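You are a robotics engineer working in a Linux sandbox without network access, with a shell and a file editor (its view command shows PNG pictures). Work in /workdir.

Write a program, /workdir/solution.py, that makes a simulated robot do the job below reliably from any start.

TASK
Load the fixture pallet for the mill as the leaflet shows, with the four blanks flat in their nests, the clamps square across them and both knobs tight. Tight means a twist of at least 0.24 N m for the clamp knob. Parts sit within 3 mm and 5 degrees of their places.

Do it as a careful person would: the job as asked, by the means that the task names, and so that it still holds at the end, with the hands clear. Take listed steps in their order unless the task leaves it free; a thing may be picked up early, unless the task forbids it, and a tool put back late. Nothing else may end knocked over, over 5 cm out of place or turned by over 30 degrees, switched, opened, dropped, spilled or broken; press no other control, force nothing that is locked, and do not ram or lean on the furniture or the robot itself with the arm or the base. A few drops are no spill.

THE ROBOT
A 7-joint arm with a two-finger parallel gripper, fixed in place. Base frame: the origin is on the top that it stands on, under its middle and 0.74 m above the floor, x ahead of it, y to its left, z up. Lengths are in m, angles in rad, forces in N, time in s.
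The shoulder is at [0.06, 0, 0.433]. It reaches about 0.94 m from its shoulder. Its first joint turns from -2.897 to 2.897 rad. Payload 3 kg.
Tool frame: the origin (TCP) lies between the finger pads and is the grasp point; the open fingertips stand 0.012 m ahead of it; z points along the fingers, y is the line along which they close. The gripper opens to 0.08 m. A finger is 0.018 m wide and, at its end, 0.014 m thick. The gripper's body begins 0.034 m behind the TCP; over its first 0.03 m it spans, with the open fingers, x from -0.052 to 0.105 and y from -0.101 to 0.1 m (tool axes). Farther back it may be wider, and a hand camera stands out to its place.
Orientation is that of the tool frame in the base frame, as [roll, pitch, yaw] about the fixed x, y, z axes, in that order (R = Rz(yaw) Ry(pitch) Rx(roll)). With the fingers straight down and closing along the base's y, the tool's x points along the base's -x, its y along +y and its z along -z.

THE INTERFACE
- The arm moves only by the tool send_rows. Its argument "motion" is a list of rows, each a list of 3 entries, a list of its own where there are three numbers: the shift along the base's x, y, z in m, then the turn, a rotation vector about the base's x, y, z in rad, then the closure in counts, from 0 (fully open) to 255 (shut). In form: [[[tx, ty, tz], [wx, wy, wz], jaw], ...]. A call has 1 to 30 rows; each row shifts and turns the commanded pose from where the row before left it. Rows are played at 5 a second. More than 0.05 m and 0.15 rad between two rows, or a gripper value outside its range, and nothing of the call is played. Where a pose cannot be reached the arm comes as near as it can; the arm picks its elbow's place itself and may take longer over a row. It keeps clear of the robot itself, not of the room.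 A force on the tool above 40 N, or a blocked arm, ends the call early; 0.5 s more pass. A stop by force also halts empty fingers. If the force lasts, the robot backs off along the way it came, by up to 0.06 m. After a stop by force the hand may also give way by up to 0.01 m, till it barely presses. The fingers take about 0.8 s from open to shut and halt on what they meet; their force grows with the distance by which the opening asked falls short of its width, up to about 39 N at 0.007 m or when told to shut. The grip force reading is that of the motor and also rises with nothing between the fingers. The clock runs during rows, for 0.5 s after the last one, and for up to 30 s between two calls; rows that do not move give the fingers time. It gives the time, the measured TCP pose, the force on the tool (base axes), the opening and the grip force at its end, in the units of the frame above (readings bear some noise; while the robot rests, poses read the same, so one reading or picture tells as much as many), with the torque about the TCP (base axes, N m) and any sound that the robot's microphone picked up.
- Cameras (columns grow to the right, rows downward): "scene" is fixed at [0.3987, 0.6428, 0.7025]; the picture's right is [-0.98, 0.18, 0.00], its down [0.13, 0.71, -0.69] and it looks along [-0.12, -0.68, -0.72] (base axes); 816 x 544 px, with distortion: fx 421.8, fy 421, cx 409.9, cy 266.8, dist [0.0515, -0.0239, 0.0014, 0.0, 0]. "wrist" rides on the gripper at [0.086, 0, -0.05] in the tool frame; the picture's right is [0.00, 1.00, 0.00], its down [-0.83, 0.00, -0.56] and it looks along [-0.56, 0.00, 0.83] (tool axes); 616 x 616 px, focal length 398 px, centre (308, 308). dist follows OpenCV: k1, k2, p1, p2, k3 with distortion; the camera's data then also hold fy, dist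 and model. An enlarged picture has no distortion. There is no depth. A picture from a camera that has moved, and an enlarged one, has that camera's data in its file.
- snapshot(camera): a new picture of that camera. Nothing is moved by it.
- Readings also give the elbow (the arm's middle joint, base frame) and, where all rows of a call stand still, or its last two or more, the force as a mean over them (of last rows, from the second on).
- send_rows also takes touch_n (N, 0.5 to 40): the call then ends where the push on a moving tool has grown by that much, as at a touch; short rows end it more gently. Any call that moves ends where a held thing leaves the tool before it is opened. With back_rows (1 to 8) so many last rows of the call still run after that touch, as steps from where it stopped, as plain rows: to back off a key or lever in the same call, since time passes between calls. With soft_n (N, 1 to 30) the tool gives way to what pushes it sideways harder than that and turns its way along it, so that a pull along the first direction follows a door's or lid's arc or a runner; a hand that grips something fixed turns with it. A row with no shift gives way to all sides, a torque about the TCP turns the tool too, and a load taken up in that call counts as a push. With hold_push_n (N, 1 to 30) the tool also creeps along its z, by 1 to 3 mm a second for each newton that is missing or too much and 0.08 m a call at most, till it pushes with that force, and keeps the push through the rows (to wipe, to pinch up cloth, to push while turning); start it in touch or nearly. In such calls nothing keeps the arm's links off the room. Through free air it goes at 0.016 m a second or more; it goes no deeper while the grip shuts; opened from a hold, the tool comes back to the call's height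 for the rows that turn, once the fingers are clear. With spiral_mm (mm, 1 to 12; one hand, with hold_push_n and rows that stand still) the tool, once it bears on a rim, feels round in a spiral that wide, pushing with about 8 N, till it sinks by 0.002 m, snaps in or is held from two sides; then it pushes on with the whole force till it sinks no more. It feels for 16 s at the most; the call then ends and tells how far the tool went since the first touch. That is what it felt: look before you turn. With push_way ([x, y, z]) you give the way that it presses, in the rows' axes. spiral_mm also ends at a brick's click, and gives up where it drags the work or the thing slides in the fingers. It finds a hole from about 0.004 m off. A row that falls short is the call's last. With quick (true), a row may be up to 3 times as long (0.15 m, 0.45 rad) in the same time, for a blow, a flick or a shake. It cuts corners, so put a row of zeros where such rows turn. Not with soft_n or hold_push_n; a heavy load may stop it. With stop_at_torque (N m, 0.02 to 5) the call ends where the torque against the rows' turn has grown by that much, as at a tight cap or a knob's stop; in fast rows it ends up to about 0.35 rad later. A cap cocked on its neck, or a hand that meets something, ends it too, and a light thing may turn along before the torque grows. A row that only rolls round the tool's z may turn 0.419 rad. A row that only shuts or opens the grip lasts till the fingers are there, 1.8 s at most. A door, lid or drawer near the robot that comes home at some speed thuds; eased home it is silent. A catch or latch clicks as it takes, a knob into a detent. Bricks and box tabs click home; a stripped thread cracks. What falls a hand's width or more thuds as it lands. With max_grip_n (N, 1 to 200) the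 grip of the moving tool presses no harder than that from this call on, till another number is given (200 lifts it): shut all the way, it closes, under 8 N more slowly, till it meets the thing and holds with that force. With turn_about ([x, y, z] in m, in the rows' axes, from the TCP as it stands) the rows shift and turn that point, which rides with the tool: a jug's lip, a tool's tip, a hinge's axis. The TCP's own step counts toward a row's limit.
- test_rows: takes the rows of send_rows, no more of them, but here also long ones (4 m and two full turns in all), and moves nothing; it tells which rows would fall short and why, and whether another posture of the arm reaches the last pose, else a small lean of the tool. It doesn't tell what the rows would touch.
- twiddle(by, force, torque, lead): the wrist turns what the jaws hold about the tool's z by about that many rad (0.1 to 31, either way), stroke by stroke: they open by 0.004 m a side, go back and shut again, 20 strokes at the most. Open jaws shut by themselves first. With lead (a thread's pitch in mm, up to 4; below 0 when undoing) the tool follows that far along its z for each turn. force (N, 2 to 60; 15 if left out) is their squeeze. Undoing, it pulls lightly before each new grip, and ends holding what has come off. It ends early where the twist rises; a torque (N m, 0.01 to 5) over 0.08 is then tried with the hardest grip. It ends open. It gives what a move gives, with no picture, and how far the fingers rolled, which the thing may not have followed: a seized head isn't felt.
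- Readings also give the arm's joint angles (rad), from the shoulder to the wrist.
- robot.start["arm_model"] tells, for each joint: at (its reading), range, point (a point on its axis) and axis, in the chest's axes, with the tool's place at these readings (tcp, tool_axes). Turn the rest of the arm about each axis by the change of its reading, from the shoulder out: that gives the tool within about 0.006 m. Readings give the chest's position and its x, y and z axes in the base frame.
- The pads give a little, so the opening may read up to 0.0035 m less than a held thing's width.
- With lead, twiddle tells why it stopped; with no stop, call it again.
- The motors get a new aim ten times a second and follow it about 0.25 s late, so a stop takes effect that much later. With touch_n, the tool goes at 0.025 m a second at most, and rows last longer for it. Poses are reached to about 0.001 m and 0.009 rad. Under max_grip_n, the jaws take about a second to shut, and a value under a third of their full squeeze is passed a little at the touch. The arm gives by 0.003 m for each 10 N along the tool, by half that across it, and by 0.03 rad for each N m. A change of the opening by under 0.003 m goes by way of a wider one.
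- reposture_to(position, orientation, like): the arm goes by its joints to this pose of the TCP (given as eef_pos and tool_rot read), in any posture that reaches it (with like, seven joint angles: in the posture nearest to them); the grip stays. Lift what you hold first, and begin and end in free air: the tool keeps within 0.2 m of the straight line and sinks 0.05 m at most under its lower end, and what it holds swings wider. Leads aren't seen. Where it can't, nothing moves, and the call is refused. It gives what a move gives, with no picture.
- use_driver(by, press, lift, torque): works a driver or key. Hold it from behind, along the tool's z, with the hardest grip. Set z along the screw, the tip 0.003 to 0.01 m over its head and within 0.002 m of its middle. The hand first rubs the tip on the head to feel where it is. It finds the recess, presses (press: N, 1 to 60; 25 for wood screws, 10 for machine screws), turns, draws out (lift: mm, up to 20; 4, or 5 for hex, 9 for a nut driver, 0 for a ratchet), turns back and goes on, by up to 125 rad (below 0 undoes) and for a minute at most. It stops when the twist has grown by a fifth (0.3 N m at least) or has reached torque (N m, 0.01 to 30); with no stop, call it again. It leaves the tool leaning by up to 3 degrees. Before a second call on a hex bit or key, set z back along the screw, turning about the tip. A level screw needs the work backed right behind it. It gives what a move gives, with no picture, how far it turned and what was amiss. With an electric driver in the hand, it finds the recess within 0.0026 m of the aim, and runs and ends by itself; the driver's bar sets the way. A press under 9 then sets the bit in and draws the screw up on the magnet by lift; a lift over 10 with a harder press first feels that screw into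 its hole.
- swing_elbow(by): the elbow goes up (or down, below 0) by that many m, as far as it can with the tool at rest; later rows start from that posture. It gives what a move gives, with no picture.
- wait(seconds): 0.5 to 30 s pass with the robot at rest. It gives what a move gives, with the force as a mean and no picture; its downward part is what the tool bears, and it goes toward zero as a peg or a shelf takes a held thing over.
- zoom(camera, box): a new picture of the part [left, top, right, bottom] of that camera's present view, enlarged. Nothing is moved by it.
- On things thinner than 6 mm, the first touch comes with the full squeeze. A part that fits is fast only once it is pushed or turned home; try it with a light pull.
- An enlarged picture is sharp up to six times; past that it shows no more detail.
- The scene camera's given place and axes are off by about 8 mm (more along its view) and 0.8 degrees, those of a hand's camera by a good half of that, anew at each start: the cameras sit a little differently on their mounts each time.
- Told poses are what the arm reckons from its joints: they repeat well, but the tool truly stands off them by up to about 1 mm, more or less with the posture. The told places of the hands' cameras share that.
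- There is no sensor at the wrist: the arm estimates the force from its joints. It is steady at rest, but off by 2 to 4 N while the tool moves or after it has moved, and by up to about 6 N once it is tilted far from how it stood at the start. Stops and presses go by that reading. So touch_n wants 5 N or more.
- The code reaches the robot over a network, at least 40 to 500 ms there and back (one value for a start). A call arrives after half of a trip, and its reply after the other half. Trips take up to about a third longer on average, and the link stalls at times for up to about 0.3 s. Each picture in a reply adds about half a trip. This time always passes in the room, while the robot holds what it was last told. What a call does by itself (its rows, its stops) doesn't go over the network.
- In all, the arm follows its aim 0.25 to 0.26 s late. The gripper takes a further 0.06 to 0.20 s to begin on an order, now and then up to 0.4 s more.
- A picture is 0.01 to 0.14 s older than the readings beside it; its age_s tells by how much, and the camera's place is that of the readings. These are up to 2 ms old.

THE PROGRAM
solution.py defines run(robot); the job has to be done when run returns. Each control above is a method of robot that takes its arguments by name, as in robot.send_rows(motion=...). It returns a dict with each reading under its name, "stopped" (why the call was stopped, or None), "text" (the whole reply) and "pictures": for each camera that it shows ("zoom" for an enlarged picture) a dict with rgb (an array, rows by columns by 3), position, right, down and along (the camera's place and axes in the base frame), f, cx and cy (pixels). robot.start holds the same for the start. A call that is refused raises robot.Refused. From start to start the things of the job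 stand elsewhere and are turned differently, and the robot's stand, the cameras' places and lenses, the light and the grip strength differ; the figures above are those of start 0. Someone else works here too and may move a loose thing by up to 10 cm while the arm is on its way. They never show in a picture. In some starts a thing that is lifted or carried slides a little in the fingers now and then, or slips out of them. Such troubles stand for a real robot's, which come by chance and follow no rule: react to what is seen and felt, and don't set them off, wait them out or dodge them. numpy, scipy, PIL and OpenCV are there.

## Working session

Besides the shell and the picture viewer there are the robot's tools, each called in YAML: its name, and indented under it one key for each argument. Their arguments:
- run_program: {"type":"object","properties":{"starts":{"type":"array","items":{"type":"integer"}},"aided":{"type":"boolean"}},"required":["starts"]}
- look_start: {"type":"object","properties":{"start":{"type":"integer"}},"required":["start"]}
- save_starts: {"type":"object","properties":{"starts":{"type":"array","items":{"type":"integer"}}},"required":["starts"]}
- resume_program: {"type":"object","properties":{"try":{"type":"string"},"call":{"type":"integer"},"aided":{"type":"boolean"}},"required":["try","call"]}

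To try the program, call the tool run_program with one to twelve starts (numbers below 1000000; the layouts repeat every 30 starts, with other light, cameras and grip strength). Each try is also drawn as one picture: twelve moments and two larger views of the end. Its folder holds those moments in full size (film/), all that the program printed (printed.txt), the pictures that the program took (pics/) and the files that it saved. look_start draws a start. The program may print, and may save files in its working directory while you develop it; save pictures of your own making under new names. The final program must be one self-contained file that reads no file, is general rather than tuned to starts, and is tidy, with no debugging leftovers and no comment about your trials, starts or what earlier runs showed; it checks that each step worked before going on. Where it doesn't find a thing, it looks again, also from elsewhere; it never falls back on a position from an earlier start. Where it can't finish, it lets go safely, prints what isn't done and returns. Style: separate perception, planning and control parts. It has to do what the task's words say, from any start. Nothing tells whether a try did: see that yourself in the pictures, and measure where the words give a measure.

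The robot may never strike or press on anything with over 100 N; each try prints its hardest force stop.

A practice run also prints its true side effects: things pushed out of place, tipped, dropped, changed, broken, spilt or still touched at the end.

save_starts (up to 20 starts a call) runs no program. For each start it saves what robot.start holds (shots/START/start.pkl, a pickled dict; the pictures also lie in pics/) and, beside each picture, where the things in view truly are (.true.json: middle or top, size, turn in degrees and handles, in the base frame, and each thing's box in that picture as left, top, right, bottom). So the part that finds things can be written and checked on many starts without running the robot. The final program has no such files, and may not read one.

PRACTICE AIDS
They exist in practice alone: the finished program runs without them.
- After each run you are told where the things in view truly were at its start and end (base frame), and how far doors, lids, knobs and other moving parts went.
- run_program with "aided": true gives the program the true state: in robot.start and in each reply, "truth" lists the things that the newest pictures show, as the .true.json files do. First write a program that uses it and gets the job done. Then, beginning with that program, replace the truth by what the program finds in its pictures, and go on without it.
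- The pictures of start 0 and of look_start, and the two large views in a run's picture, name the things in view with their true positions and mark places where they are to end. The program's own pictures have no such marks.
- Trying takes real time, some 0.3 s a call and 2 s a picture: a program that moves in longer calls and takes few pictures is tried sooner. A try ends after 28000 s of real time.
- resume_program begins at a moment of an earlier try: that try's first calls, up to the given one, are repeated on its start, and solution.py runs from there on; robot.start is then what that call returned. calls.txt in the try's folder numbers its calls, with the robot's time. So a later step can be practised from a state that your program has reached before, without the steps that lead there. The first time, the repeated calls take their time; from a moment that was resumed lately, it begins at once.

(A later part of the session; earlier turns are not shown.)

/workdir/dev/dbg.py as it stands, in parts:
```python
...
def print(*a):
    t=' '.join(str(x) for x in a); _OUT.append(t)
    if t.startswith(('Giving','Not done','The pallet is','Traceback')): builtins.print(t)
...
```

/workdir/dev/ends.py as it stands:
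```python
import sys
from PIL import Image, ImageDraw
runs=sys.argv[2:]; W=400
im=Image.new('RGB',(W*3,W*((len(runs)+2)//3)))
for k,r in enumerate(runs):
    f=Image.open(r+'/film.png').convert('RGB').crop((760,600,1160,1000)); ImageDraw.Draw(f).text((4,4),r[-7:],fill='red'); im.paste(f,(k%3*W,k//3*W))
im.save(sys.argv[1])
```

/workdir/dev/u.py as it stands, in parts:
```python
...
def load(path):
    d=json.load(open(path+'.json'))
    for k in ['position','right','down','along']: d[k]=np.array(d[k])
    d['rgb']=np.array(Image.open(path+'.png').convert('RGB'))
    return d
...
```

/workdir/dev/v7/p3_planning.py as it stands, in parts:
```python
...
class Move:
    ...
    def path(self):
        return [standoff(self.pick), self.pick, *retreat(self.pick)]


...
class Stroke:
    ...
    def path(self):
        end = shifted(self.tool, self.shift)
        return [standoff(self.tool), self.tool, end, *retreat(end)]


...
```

View /tmp/ends1.png

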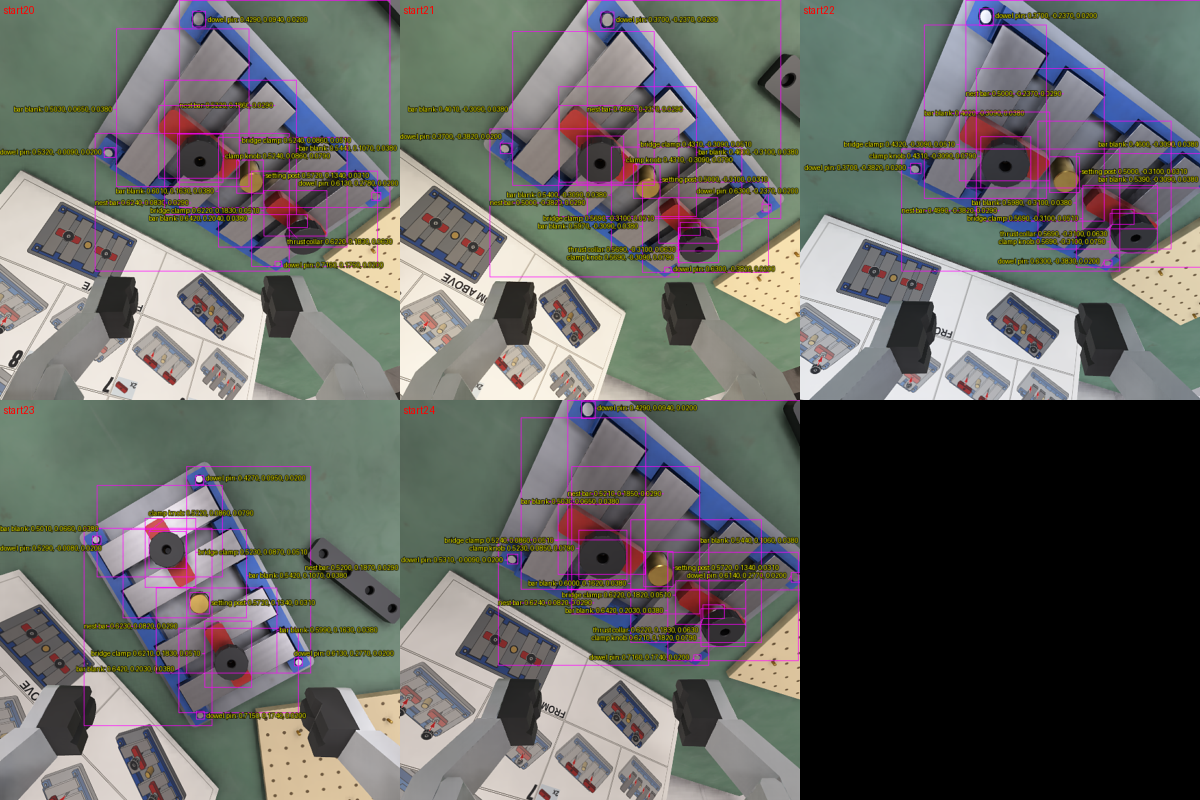

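run_program:
  starts: [25,26,27,28,29]

```text
start 25: the program ran to its end; ended at 1307 s after 480 calls; force stops 0; side effects: none; picture: runs/045_start25/film.png
truly, at the start (base frame, m): nest bar middle [0.425, -0.034, 0.009], turned -45.0 degrees; nest bar middle [0.394, -0.081, 0.009], turned 136.0 degrees; bar blank middle [0.655, 0.448, 0.018], turned -129.0 degrees; bar blank middle [0.705, 0.408, 0.018], turned -129.0 degrees; bar blank middle [0.754, 0.368, 0.018], turned -129.0 degrees; bar blank middle [0.804, 0.328, 0.018], turned -129.0 degrees; dowel pin middle [0.581, 0.332, 0.019], turned -160.0 degrees; dowel pin middle [0.543, 0.318, 0.019], turned -160.0 degrees; dowel pin middle [0.506, 0.304, 0.019], turned -160.0 degrees; dowel pin middle [0.469, 0.29, 0.019], turned -160.0 degrees; setting post middle [0.432, 0.237, 0.019], turned -123.0 degrees; bridge clamp middle [0.219, -0.014, 0.007], turned -110.0 degrees; thrust collar middle [0.375, 0.2, 0.005], turned -128.0 degrees; bridge clamp middle [0.247, -0.086, 0.007], turned -118.0 degrees; thrust collar middle [0.378, 0.252, 0.005], turned -128.0 degrees; clamp knob middle [0.339, -0.103, 0.011], turned -140.0 degrees
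truly, at the end (base frame, m): nest bar middle [0.521, 0.186, 0.029], turned 45.0 degrees; nest bar middle [0.624, 0.083, 0.029], turned -135.0 degrees; bar blank middle [0.502, 0.066, 0.038], turned 135.0 degrees; bar blank middle [0.544, 0.107, 0.038], turned 135.0 degrees; bar blank middle [0.6, 0.163, 0.038], turned 135.0 degrees; bar blank middle [0.641, 0.204, 0.038], turned 135.0 degrees; dowel pin middle [0.531, -0.009, 0.02], turned 138.0 degrees; dowel pin middle [0.715, 0.175, 0.02], turned 148.0 degrees; dowel pin middle [0.429, 0.094, 0.02], turned 179.0 degrees; dowel pin middle [0.613, 0.278, 0.02], turned -169.0 degrees; setting post middle [0.572, 0.135, 0.031], turned -137.0 degrees; bridge clamp middle [0.622, 0.183, 0.051], turned -135.0 degrees; thrust collar middle [0.524, 0.086, 0.063], turned -128.0 degrees; bridge clamp middle [0.524, 0.085, 0.051], turned -135.0 degrees; thrust collar middle [0.621, 0.183, 0.063], turned -158.0 degrees; clamp knob middle [0.523, 0.086, 0.079], turned -87.0 degrees
The pallet is loaded and both knobs are tight.

start 26: the program ran to its end; ended at 1916 s after 657 calls; force stops 0; side effects: nest bar on the floor; picture: runs/045_start26/film.png
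truly, at the start (base frame, m): nest bar middle [0.424, -0.015, 0.009], turned -50.0 degrees; nest bar middle [0.37, -0.039, 0.009], turned 136.0 degrees; bar blank middle [0.664, 0.42, 0.018], turned -133.0 degrees; bar blank middle [0.711, 0.377, 0.018], turned -133.0 degrees; bar blank middle [0.757, 0.333, 0.018], turned -133.0 degrees; bar blank middle [0.804, 0.29, 0.018], turned -133.0 degrees; dowel pin middle [0.474, 0.309, 0.019], turned -142.0 degrees; dowel pin middle [0.442, 0.285, 0.019], turned -142.0 degrees; dowel pin middle [0.411, 0.26, 0.019], turned -142.0 degrees; dowel pin middle [0.379, 0.235, 0.019], turned -142.0 degrees; setting post middle [0.467, 0.208, 0.019], turned -131.0 degrees; bridge clamp middle [0.22, -0.049, 0.007], turned -111.0 degrees; thrust collar middle [0.417, 0.176, 0.005], turned -122.0 degrees; bridge clamp middle [0.274, -0.089, 0.007], turned -121.0 degrees; thrust collar middle [0.382, 0.126, 0.005], turned -106.0 degrees; clamp knob middle [0.34, -0.107, 0.011], turned -147.0 degrees
truly, at the end (base frame, m): nest bar middle [0.522, 0.186, 0.029], turned 45.0 degrees; bar blank middle [0.757, 0.333, 0.018], turned -133.0 degrees; bar blank middle [0.804, 0.29, 0.018], turned -133.0 degrees; dowel pin middle [0.429, 0.093, 0.02], turned 167.0 degrees; dowel pin middle [0.532, -0.009, 0.02], turned 150.0 degrees; dowel pin middle [0.716, 0.175, 0.02], turned -180.0 degrees; setting post middle [0.467, 0.208, 0.019], turned -131.0 degrees; bridge clamp middle [0.22, -0.049, 0.007], turned -111.0 degrees; thrust collar middle [0.417, 0.176, 0.005], turned -122.0 degrees; bridge clamp middle [0.274, -0.089, 0.007], turned -121.0 degrees; thrust collar middle [0.382, 0.126, 0.005], turned -106.0 degrees; clamp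 knob middle [0.34, -0.107, 0.011], turned -147.0 degrees; clamp knob middle [0.489, -0.242, 0.011], turned -111.0 degrees; fixture pallet middle [0.573, 0.134, 0.038], turned -135.0 degrees; dowel stand middle [0.426, 0.272, 0.007], turned -142.0 degrees
Setback: the nest bar is not in the fingers.
Giving up: no loose nest bar was found.
Not done: 1 x nest bar, 1 x setting post, 4 x blank, 2 x bridge clamp, 2 x thrust collar, 2 x clamp knob.

start 27: the program ran to its end; ended at 1102 s after 441 calls; force stops 0; side effects: none; picture: runs/045_start27/film.png
truly, at the start (base frame, m): nest bar middle [0.308, -0.286, 0.009], turned -91.0 degrees; nest bar middle [0.237, -0.306, 0.009], turned 87.0 degrees; bar blank middle [0.806, -0.186, 0.018], turned 175.0 degrees; bar blank middle [0.801, -0.25, 0.018], turned 175.0 degrees; bar blank middle [0.796, -0.313, 0.018], turned 175.0 degrees; bar blank middle [0.79, -0.377, 0.018], turned 175.0 degrees; dowel pin middle [0.608, -0.12, 0.019], turned 174.0 degrees; dowel pin middle [0.568, -0.116, 0.019], turned 174.0 degrees; dowel pin middle [0.528, -0.112, 0.019], turned 174.0 degrees; dowel pin middle [0.489, -0.108, 0.019], turned 174.0 degrees; setting post middle [0.54, -0.179, 0.019], turned 177.0 degrees; bridge clamp middle [0.228, -0.115, 0.007], turned -171.0 degrees; thrust collar middle [0.441, -0.175, 0.005], turned -156.0 degrees; bridge clamp middle [0.143, -0.219, 0.007], turned -176.0 degrees; thrust collar middle [0.423, -0.091, 0.005], turned 174.0 degrees; clamp knob middle [0.166, -0.304, 0.011], turned -164.0 degrees
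truly, at the end (base frame, m): nest bar middle [0.499, -0.237, 0.029], turned 0.0 degrees; nest bar middle [0.5, -0.383, 0.029], turned 180.0 degrees; bar blank middle [0.401, -0.309, 0.038], turned 90.0 degrees; bar blank middle [0.46, -0.31, 0.038], turned 90.0 degrees; bar blank middle [0.539, -0.309, 0.038], turned 90.0 degrees; bar blank middle [0.598, -0.309, 0.038], turned 90.0 degrees; dowel pin middle [0.63, -0.237, 0.02], turned 165.0 degrees; dowel pin middle [0.63, -0.382, 0.02], turned 149.0 degrees; dowel pin middle [0.37, -0.382, 0.02], turned 120.0 degrees; dowel pin middle [0.37, -0.237, 0.02], turned 147.0 degrees; setting post middle [0.5, -0.31, 0.031], turned 177.0 degrees; bridge clamp middle [0.569, -0.31, 0.051], turned -180.0 degrees; bridge clamp middle [0.431, -0.31, 0.051], turned -180.0 degrees; thrust collar middle [0.569, -0.31, 0.063], turned 159.0 degrees; clamp knob middle [0.431, -0.31, 0.079], turned -116.0 degrees; clamp knob middle [0.569, -0.31, 0.079], turned -104.0 degrees
The pallet is loaded and both knobs are tight.

start 28: the program ran to its end; ended at 1233 s after 471 calls; force stops 0; side effects: none; picture: runs/045_start28/film.png
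truly, at the start (base frame, m): nest bar middle [0.399, 0.012, 0.009], turned -39.0 degrees; nest bar middle [0.368, -0.053, 0.009], turned 135.0 degrees; bar blank middle [0.652, 0.458, 0.018], turned -125.0 degrees; bar blank middle [0.705, 0.422, 0.018], turned -125.0 degrees; bar blank middle [0.757, 0.385, 0.018], turned -125.0 degrees; bar blank middle [0.809, 0.349, 0.018], turned -125.0 degrees; dowel pin middle [0.567, 0.342, 0.019], turned -132.0 degrees; dowel pin middle [0.54, 0.312, 0.019], turned -132.0 degrees; dowel pin middle [0.514, 0.282, 0.019], turned -132.0 degrees; dowel pin middle [0.487, 0.253, 0.019], turned -132.0 degrees; setting post middle [0.423, 0.239, 0.019], turned -146.0 degrees; bridge clamp middle [0.184, 0.042, 0.007], turned -119.0 degrees; thrust collar middle [0.37, 0.186, 0.005], turned -151.0 degrees; bridge clamp middle [0.234, -0.044, 0.007], turned -140.0 degrees; thrust collar middle [0.418, 0.174, 0.005], turned -140.0 degrees; clamp knob middle [0.325, -0.091, 0.011], turned -121.0 degrees
truly, at the end (base frame, m): nest bar middle [0.52, 0.186, 0.029], turned 45.0 degrees; nest bar middle [0.623, 0.083, 0.029], turned -135.0 degrees; bar blank middle [0.503, 0.066, 0.038], turned 135.0 degrees; bar blank middle [0.544, 0.107, 0.038], turned 135.0 degrees; bar blank middle [0.599, 0.163, 0.038], turned 135.0 degrees; bar blank middle [0.641, 0.205, 0.038], turned 135.0 degrees; dowel pin middle [0.716, 0.175, 0.02], turned -150.0 degrees; dowel pin middle [0.613, 0.278, 0.02], turned -145.0 degrees; dowel pin middle [0.429, 0.094, 0.02], turned -148.0 degrees; dowel pin middle [0.531, -0.009, 0.02], turned 166.0 degrees; setting post middle [0.572, 0.134, 0.031], turned -161.0 degrees; bridge clamp middle [0.524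, 0.086, 0.051], turned -135.0 degrees; thrust collar middle [0.621, 0.184, 0.063], turned -152.0 degrees; bridge clamp middle [0.622, 0.184, 0.051], turned -135.0 degrees; thrust collar middle [0.524, 0.086, 0.063], turned -110.0 degrees; clamp knob middle [0.523, 0.086, 0.079], turned -56.0 degrees
The pallet is loaded and both knobs are tight.

start 29: the program ran to its end; ended at 1251 s after 534 calls; force stops 0; side effects: none; picture: runs/045_start29/film.png
truly, at the start (base frame, m): nest bar middle [0.304, -0.239, 0.009], turned -94.0 degrees; nest bar middle [0.214, -0.431, 0.009], turned 88.0 degrees; bar blank middle [0.785, -0.179, 0.018], turned 177.0 degrees; bar blank middle [0.782, -0.242, 0.018], turned 177.0 degrees; bar blank middle [0.778, -0.306, 0.018], turned 177.0 degrees; bar blank middle [0.775, -0.37, 0.018], turned 177.0 degrees; dowel pin middle [0.636, -0.144, 0.019], turned -171.0 degrees; dowel pin middle [0.597, -0.151, 0.019], turned -171.0 degrees; dowel pin middle [0.557, -0.157, 0.019], turned -171.0 degrees; dowel pin middle [0.518, -0.163, 0.019], turned -171.0 degrees; setting post middle [0.449, -0.121, 0.019], turned 179.0 degrees; bridge clamp middle [0.201, -0.104, 0.007], turned 160.0 degrees; thrust collar middle [0.463, -0.186, 0.005], turned 174.0 degrees; bridge clamp middle [0.127, -0.179, 0.007], turned -156.0 degrees; thrust collar middle [0.355, -0.18, 0.005], turned 170.0 degrees; clamp knob middle [0.14, -0.328, 0.011], turned 162.0 degrees
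truly, at the end (base frame, m): nest bar middle [0.499, -0.237, 0.029], turned 0.0 degrees; nest bar middle [0.5, -0.382, 0.029], turned -180.0 degrees; bar blank middle [0.402, -0.309, 0.038], turned 90.0 degrees; bar blank middle [0.46, -0.31, 0.038], turned 90.0 degrees; bar blank middle [0.54, -0.31, 0.038], turned 90.0 degrees; bar blank middle [0.598, -0.31, 0.038], turned 90.0 degrees; dowel pin middle [0.37, -0.382, 0.02], turned 133.0 degrees; dowel pin middle [0.63, -0.382, 0.02], turned 146.0 degrees; dowel pin middle [0.369, -0.237, 0.02], turned 169.0 degrees; setting post middle [0.5, -0.309, 0.031], turned 164.0 degrees; bridge clamp middle [0.569, -0.31, 0.051], turned 180.0 degrees; thrust collar middle [0.431, -0.31, 0.063], turned -141.0 degrees; bridge clamp middle [0.431, -0.31, 0.051], turned 0.0 degrees; thrust collar middle [0.569, -0.31, 0.063], turned -174.0 degrees; clamp knob middle [0.569, -0.31, 0.079], turned -127.0 degrees; clamp knob middle [0.431, -0.31, 0.079], turned -97.0 degrees
Setback: the bridge clamp is not in the fingers.
The pallet is loaded and both knobs are tight.
```

```bash
cd /workdir; python3 dev/ends.py /tmp/ends2.png runs/045_*; head -5 runs/045_start26/calls.txt | cut -c1-250; grep -n -i "left\|thud\|slip\|held" runs/045_start26/calls.txt | cut -c1-250 | head; ls runs/045_start26/pics | grep png | sed -n 28,45p | tr '\n' ' '; ls runs/045_start26/film
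```

```text
1 2.2 s send_rows
2 2.3 s test_rows
3 5.1 s send_rows
4 5.2 s snapshot
5 5.4 s test_rows
121_wrist.png 129_wrist.png 133_wrist.png 137_wrist.png 143_wrist.png 149_wrist.png 153_wrist.png 158_wrist.png 170_wrist.png 177_wrist.png 185_wrist.png 190_wrist.png 194_wrist.png 198_wrist.png 202_wrist.png 206_wrist.png 210_wrist.png 214_wrist.png 00_0s.png
01_44s.png
02_129s.png
03_184s.png
04_255s.png
05_389s.png
06_604s.png
07_882s.png
08_1184s.png
09_1435s.png
10_1699s.png
11_1916s.png
```

View /workdir/runs/045_start26/film.png

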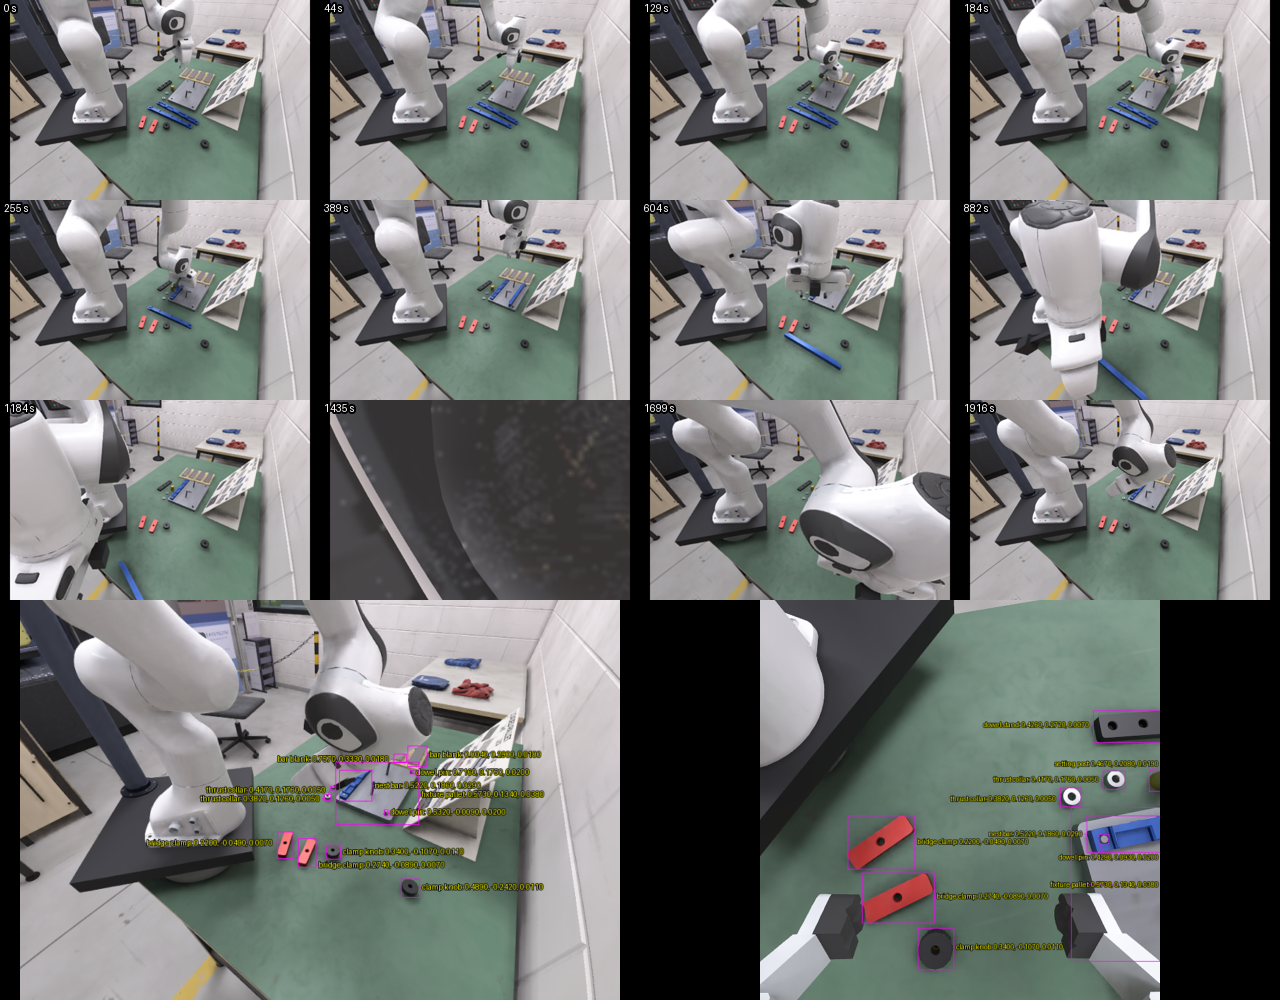

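View /tmp/ends2.png

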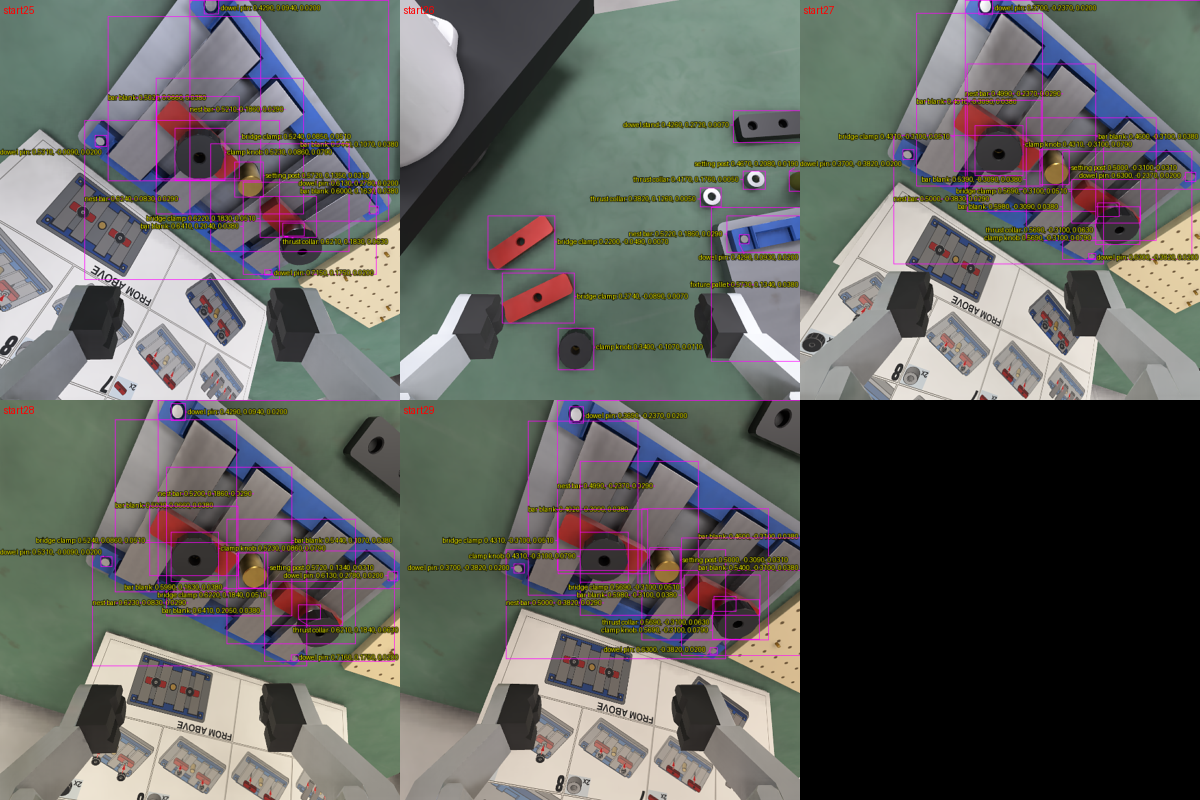

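```bash
cd /workdir; cat dev/mont.py; ls runs/045_start26/pics | grep png | sed 's/_wrist.png//' | tr '\n' ' '; python3 - <<'EOF'
import json,glob,os
for f in sorted(glob.glob('/workdir/runs/045_start26/pics/*_wrist.json'))[33:75]:
    d=json.load(open(f)); print(os.path.basename(f)[:3],[round(x,3) for x in d['position']],[round(x,2) for x in d['along']])
EOF
```

```text
import sys
from PIL import Image
out,cols,w=sys.argv[1],int(sys.argv[2]),int(sys.argv[3]); fs=sys.argv[4:]
ims=[Image.open(f).convert('RGB') for f in fs]
ims=[im.resize((w,int(im.height*w/im.width)),Image.LANCZOS) for im in ims]
h=max(i.height for i in ims)
W=Image.new('RGB',(w*cols,h*((len(ims)+cols-1)//cols)))
for k,im in enumerate(ims): W.paste(im,((k%cols)*w,(k//cols)*h))
W.save(out)
000_scene.png 000 005 008 012 016 020 023 027 031 034 038 042 047 053 058 064 069 073 078 084 089 094 100 106 110 115 121 129 133 137 143 149 153 158 170 177 185 190 194 198 202 206 210 214 218 239 243 248 252 256 260 272 276 280 285 289 293 305 309 313 317 321 325 337 341 345 349 353 357 369 373 377 381 385 389 400 405 409 412 416 420 442 446 450 454 458 462 473 477 482 485 489 493 505 509 513 516 521 525 536 540 544 548 552 556 559 563 567 571 575 579 582 586 590 594 598 602 605 609 613 617 621 625 628 632 636 640 644 648 651 655 659 663 667 671 674 678 681 686 690 693 697 701 704 708 712 158 [0.307, 0.021, 0.065] [0.41, -0.39, -0.83]
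170 [0.53, 0.175, 0.154] [0.4, -0.39, -0.83]
177 [0.531, 0.176, 0.095] [0.39, -0.4, -0.83]
185 [0.577, 0.077, 0.349] [0.13, 0.02, -0.99]
190 [0.578, -0.067, 0.313] [0.14, 0.45, -0.88]
194 [0.538, 0.212, 0.312] [0.26, -0.4, -0.88]
198 [0.569, 0.089, 0.377] [0.12, 0.02, -0.99]
202 [0.567, -0.062, 0.339] [0.12, 0.46, -0.88]
206 [0.516, 0.23, 0.339] [0.27, -0.39, -0.88]
210 [0.45, -0.146, 0.449] [0.04, -0.02, -1.0]
214 [0.547, 0.037, 0.146] [0.4, 0.39, -0.83]
218 [0.546, 0.036, 0.085] [0.4, 0.39, -0.83]
239 [0.288, -0.317, 0.352] [0.01, -0.02, -1.0]
243 [0.14, -0.354, 0.312] [0.46, 0.09, -0.88]
248 [0.37, -0.189, 0.312] [-0.23, -0.42, -0.88]
252 [0.295, -0.313, 0.359] [0.02, -0.02, -1.0]
256 [0.141, -0.356, 0.318] [0.46, 0.09, -0.88]
260 [0.379, -0.176, 0.317] [-0.23, -0.42, -0.88]
272 [0.269, -0.339, 0.352] [0.02, -0.02, -1.0]
276 [0.12, -0.366, 0.312] [0.47, 0.06, -0.88]
280 [0.36, -0.217, 0.312] [-0.26, -0.4, -0.88]
285 [0.322, -0.231, 0.359] [0.0, -0.01, -1.0]
289 [0.173, -0.298, 0.318] [0.43, 0.19, -0.88]
293 [0.369, -0.074, 0.318] [-0.13, -0.46, -0.88]
305 [0.297, -0.255, 0.351] [0.01, -0.01, -1.0]
309 [0.149, -0.305, 0.312] [0.45, 0.14, -0.88]
313 [0.357, -0.113, 0.313] [-0.18, -0.44, -0.88]
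317 [0.302, -0.252, 0.361] [0.0, -0.0, -1.0]
321 [0.149, -0.307, 0.319] [0.44, 0.15, -0.88]
325 [0.363, -0.098, 0.318] [-0.17, -0.44, -0.88]
337 [0.281, -0.279, 0.352] [0.0, -0.01, -1.0]
341 [0.131, -0.317, 0.313] [0.46, 0.11, -0.88]
345 [0.352, -0.143, 0.312] [-0.21, -0.43, -0.88]
349 [0.286, -0.275, 0.361] [-0.0, -0.01, -1.0]
353 [0.128, -0.317, 0.319] [0.45, 0.12, -0.88]
357 [0.357, -0.128, 0.319] [-0.21, -0.43, -0.88]
369 [0.26, -0.3, 0.351] [0.01, -0.02, -1.0]
373 [0.108, -0.327, 0.313] [0.47, 0.07, -0.88]
377 [0.343, -0.17, 0.312] [-0.25, -0.4, -0.88]
381 [0.265, -0.294, 0.36] [0.0, -0.01, -1.0]
385 [0.105, -0.325, 0.319] [0.46, 0.08, -0.88]
389 [0.35, -0.155, 0.317] [-0.24, -0.41, -0.88]
```

```bash
cd /workdir/runs/045_start26/pics; python3 /workdir/dev/mont.py /tmp/m.png 4 330 177_wrist.png 198_wrist.png 202_wrist.png 218_wrist.png 239_wrist.png 243_wrist.png 248_wrist.png 272_wrist.png 276_wrist.png 280_wrist.png 337_wrist.png 345_wrist.png
```

```text
(no output)
```

View /tmp/m.png

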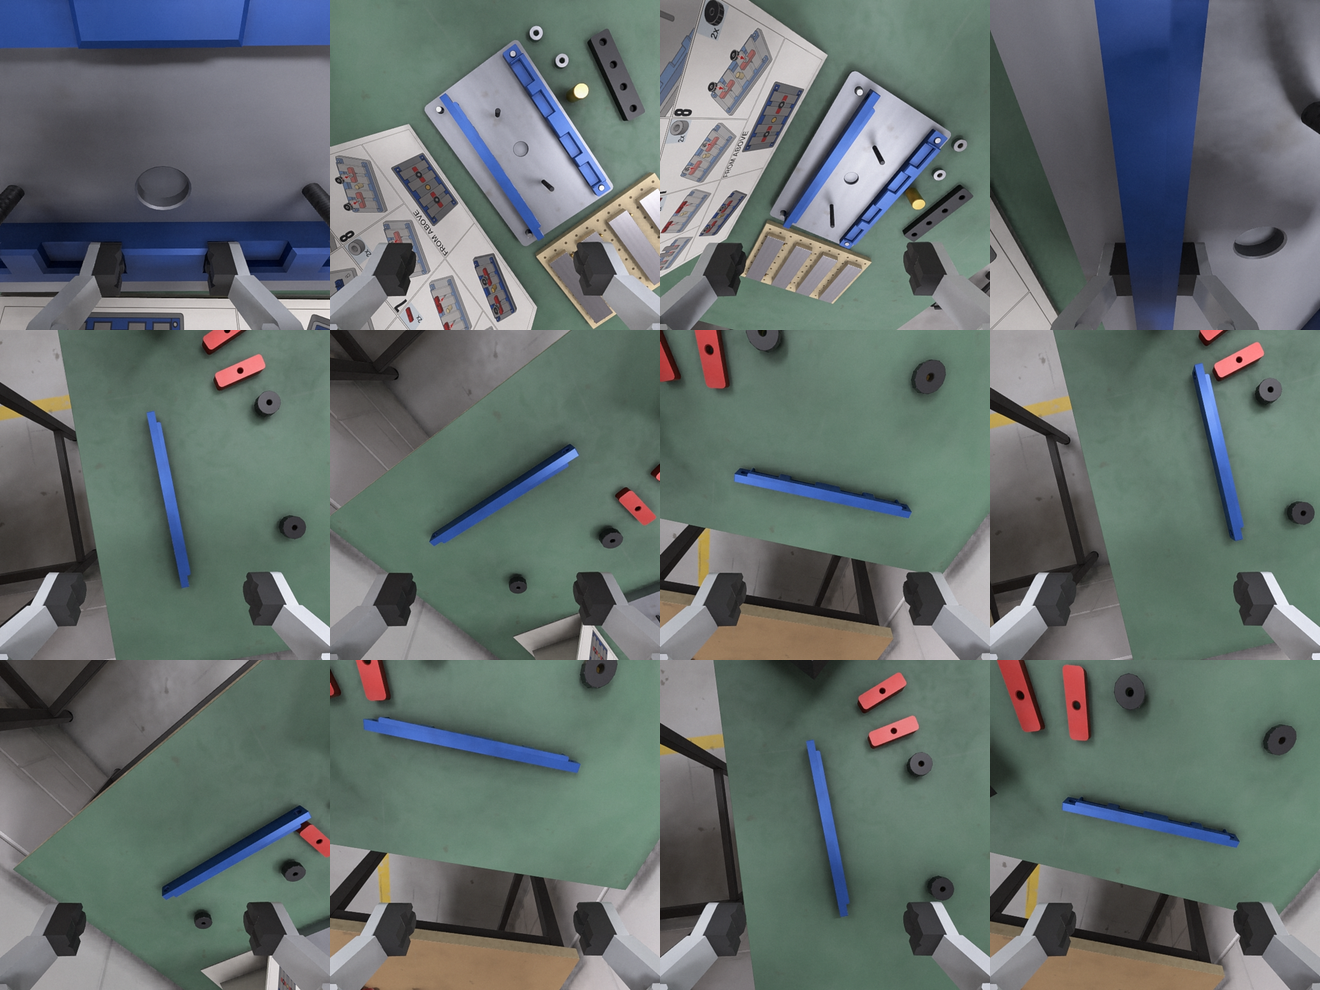

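```bash
cd /workdir/dev; cat drop.py; cat stock.py | head -30; cat rs.py | head -30; sed -n 175,262p ../runs/045_start26/calls.txt | tr '\n' ';' | cut -c1-2500
```

```text
# ---- practice harness: lets go of the part at a random moment of the carry
import os
RNG=np.random.default_rng(int.from_bytes(os.urandom(4),'little'))
ARMED=[None]; PHASE=[None]; DROPS=[]; HANDLER=[None]
def phase(cls,name,tag):
    old=getattr(cls,name)
    def g(self,*a,**k):
        PHASE.append(tag)
        try: return old(self,*a,**k)
        finally: PHASE.pop()
    setattr(cls,name,g)
phase(Handler,'pick','lift'); phase(Handler,'line_up','entry'); phase(Handler,'travel','travel')
_play=Arm.play
def play(self,poses,**options):
    h=HANDLER[0]
    if ARMED[0] and h.held and PHASE[-1]==ARMED[0] and (PHASE[-1]!='travel' or 'entry' in PHASE):
        k=int(RNG.integers(2 if ARMED[0]=='lift' else 0,len(poses))); ARMED[0]=None
        poses=(poses+[poses[-1]]*4)[:k+4]
        if len(poses)>30: _play(self,poses[:-20]); poses=poses[-20:]; k=16
        rows=self._rows(poses); self.set_opening(h.grip.width+7*MM)
        for r in rows[k:]: r[2]=self.jaw
        print('DROP',h.held.kind.name,PHASE[-1],k)
        self._note(self.robot.send_rows(motion=rows)); self.aim=self.tool
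        return 'dropped'
    return _play(self,poses,**options)
Arm.play=play
def arm_drop(job,p):
    HANDLER[0]=job.handler; ARMED[0]=str(RNG.choice(['lift','travel','entry'],p=[0.06,0.66,0.28])) if RNG.random()<p else None
P_DROP={'dowel pin':0.5,'nest bar':0.5,'setting post':0.7,'blank':0.4,'bridge clamp':0.7,'thrust collar':0.7,'clamp knob':0.8}
_adv=Job.advance; SEEN_SEATS=set()
def advance(self,seat):
    k=self.seats.index(seat)
    if k not in SEEN_SEATS: SEEN_SEATS.add(k); arm_drop(self,P_DROP[seat.kind.name])
    return _adv(self,seat)
Job.advance=advance
import sys,time; sys.path.insert(0,'/workdir/dev')
from u import *
exec(''.join(open(f'/workdir/dev/{f}').read() for f in ('p1_geometry.py','p2_perception.py','p3_planning.py','p4_control.py','p5_job.py')))
def mkviews(run,cam):
    out=[]
    for d in runpics(run):
        T=np.eye(4);T[:3,:3]=d['R'];T[:3,3]=d['p']; v=View(cam,d,T,d['w']); v.file=d['file']; out.append(v)
    return out
if __name__=='__main__':
  for run in sys.argv[1:]:
    cam=Camera(); V=mkviews(run,cam); cam.learn_mat(V[:3])
    if os.path.exists(run+'/fits.pkl'): cam.mount=pickle.load(open(run+'/fits.pkl','rb'))[-1]['mount']
    print(run,len(V))
    for kind in STOCK:
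        for floor,ground in ((TRAY_FLOOR,'yellow'),(0,'mat'))[kind is not BLANK:]:
            t=time.time(); print(' ',kind.name,ground,' | '.join(' '.join('(%.0f,%.0f)%.0f,%.0f,%.0f'%(*f.pose[:2,3]*1000,f.support*100,top_share(v,kind,f.pose)*100,ground_share(v,kind,f.pose,ground)*100) for f in find_parts(v,kind,floor,v.eye[:2,3],0.45,ground)) for v in V[:4]+V[9:10]))
def kkey(k): return k.name if k.upright is k else k.name+'#%d'%k.upright.toppled.index(k)
KINDS={kkey(k):k for k in list(globals().values()) if isinstance(k,Kind)}
def state(run,k):
    st=pickle.load(open(run+'/states.pkl','rb'))[k]; b=Bench()
    b.pallet=st['pallet']; b.leaflet=st['leaflet']; b.things=[Thing(KINDS[n],p,f) for n,p,f in st['things']]
    cam=Camera(); cam.mount=st['mount']; cam.mat=st['mat']
    return b,cam
def ps(p): return '(%.1f %.1f %.1f; %.1f)'%(*p[:3,3]*1000,yaw_of(p)/DEG)
def drawbox(img,v,box,col=(255,0,255)):
    c,h=box; P=np.array(list(product(*[(-x,x) for x in h])))
    for i in range(8):
        for j in range(i):
            if bin(i^j).count('1')==1:
                pts=apply(c,np.linspace(P[i],P[j],60)); ok=apply(inverse(v.eye),pts)[:,2]>0.02
# replays logged searches: rs.py out.png run:idx ...
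from stock import *
def crop(v,point,half,S):
    c=v.project(point[None])[0]; h=half/v.pixel_size(point); k=S/(2*h)
    M=np.array([[k,0,-k*(c[0]-h)],[0,k,-k*(c[1]-h)]])
    return cv2.warpAffine(((v.rgb/255.)**0.7*255).astype(np.uint8),M,(S,S),flags=cv2.INTER_CUBIC),M
def draw(v,kind,p,boxes,S=240,txt=''):
    im,M=crop(v,kind.centre_at(p),max(0.03,kind.length*0.62),S); pts,_=visible_edges(v,kind,p,boxes)
    if len(pts):
      for u,w in v.project(apply(p,pts))@M[:,:2].T+M[:,2]: cv2.circle(im,(int(u*16),int(w*16)),10,(255,0,255),-1,cv2.LINE_AA,4)
    cv2.putText(im,txt,(3,15),0,0.5,(255,255,0),1); return im
def sheet(ims,cols,out):
    while len(ims)%cols: ims.append(ims[0]*0)
    Image.fromarray(np.vstack([np.hstack(ims[i:i+cols]) for i in range(0,len(ims),cols)])).save(out)
_C={}
def load_search(a):
    run,i=a.split(':'); run='/workdir/runs/'+run
    s=pickle.load(open(run+'/searches.pkl','rb'))[int(i)]
    if run not in _C:
        log=pickle.load(open(run+'/log.pkl','rb')); n=sum(1 for e in log if e['tag']=='snapshot')
        _C[run]=runpics(run)
    cam=Camera(); cam.mount=s['mount']; cam.mat=s['mat']; V=[]
    for n in s['views']:
        d=_C[run][n]; T=np.eye(4);T[:3,:3]=d['R'];T[:3,3]=d['p']; V.append(View(cam,d,T,d['w']))
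    s['V']=V; s['K']=KINDS[s['kind']]; s['H']=[Sighting(KINDS[k],p,0) for k,p in s['hints']]
    return s
def redo(s): return find_anyhow(s['V'],s['K'],s['boxes'],s['level'],s['around'],s['radius'],s['likely'],s['H'])
def show(res): return ' '.join('%s(%.0f,%.0f,%.0f l%.0f)%.2f'%(kkey(x.kind).split()[-1],*x.centre*1000,lean_of(x.pose)/DEG,x.support) for x in res[:3])
if __name__=='__main__':
    ims=[]
175 363.1 s test_rows;176 368.4 s send_rows;177 368.4 s snapshot;178 388.8 s test_rows;179 392.2 s send_rows;180 392.3 s snapshot;181 392.6 s test_rows;182 392.7 s test_rows;183 397.3 s send_rows;184 397.4 s snapshot;185 399.5 s send_rows;186 402.1 s send_rows;187 403.8 s send_rows;188 403.9 s snapshot;189 405.7 s send_rows;190 407.8 s test_rows;191 409.4 s test_rows;192 416.2 s send_rows;193 421.6 s send_rows;194 425.5 s send_rows;195 426.9 s send_rows;196 429.1 s send_rows;197 429.6 s test_rows;198 429.8 s test_rows;199 431.8 s send_rows;200 434.6 s send_rows;201 436.6 s send_rows;202 437.4 s send_rows;203 440.0 s send_rows;204 441.6 s send_rows;205 441.8 s test_rows;206 445.2 s send_rows;207 445.3 s snapshot;208 445.5 s test_rows;209 445.6 s test_rows;210 449.2 s send_rows;211 449.3 s snapshot;212 449.5 s test_rows;213 449.7 s test_rows;214 454.9 s send_rows;215 455.0 s snapshot;216 485.1 s test_rows;217 488.8 s send_rows;218 488.9 s snapshot;219 489.1 s test_rows;220 489.2 s test_rows;221 492.8 s send_rows;222 492.9 s snapshot;223 493.1 s test_rows;224 493.2 s test_rows;225 498.6 s send_rows;226 498.7 s snapshot;227 515.2 s test_rows;228 515.3 s test_rows;229 519.3 s send_rows;230 522.1 s send_rows;231 524.0 s send_rows;232 524.8 s send_rows;233 527.4 s send_rows;234 529.0 s send_rows;235 529.1 s test_rows;236 532.6 s send_rows;237 532.7 s snapshot;238 532.9 s test_rows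;239 533.0 s test_rows;240 536.6 s send_rows;241 536.7 s snapshot;242 536.9 s test_rows;243 537.0 s test_rows;244 542.2 s send_rows;245 542.3 s snapshot;246 572.5 s test_rows;247 576.5 s send_rows;248 576.6 s snapshot;249 576.8 s test_rows;250 576.9 s test_rows;251 580.6 s send_rows;252 580.7 s snapshot;253 580.9 s test_rows;254 581.0 s test_rows;255 586.2 s send_rows;256 586.3 s snapshot;257 604.4 s test_rows;258 604.5 s test_rows;259 608.5 s send_rows;260 611.3 s send_rows;261 613.3 s send_rows;262 614.1 s send_rows;
```

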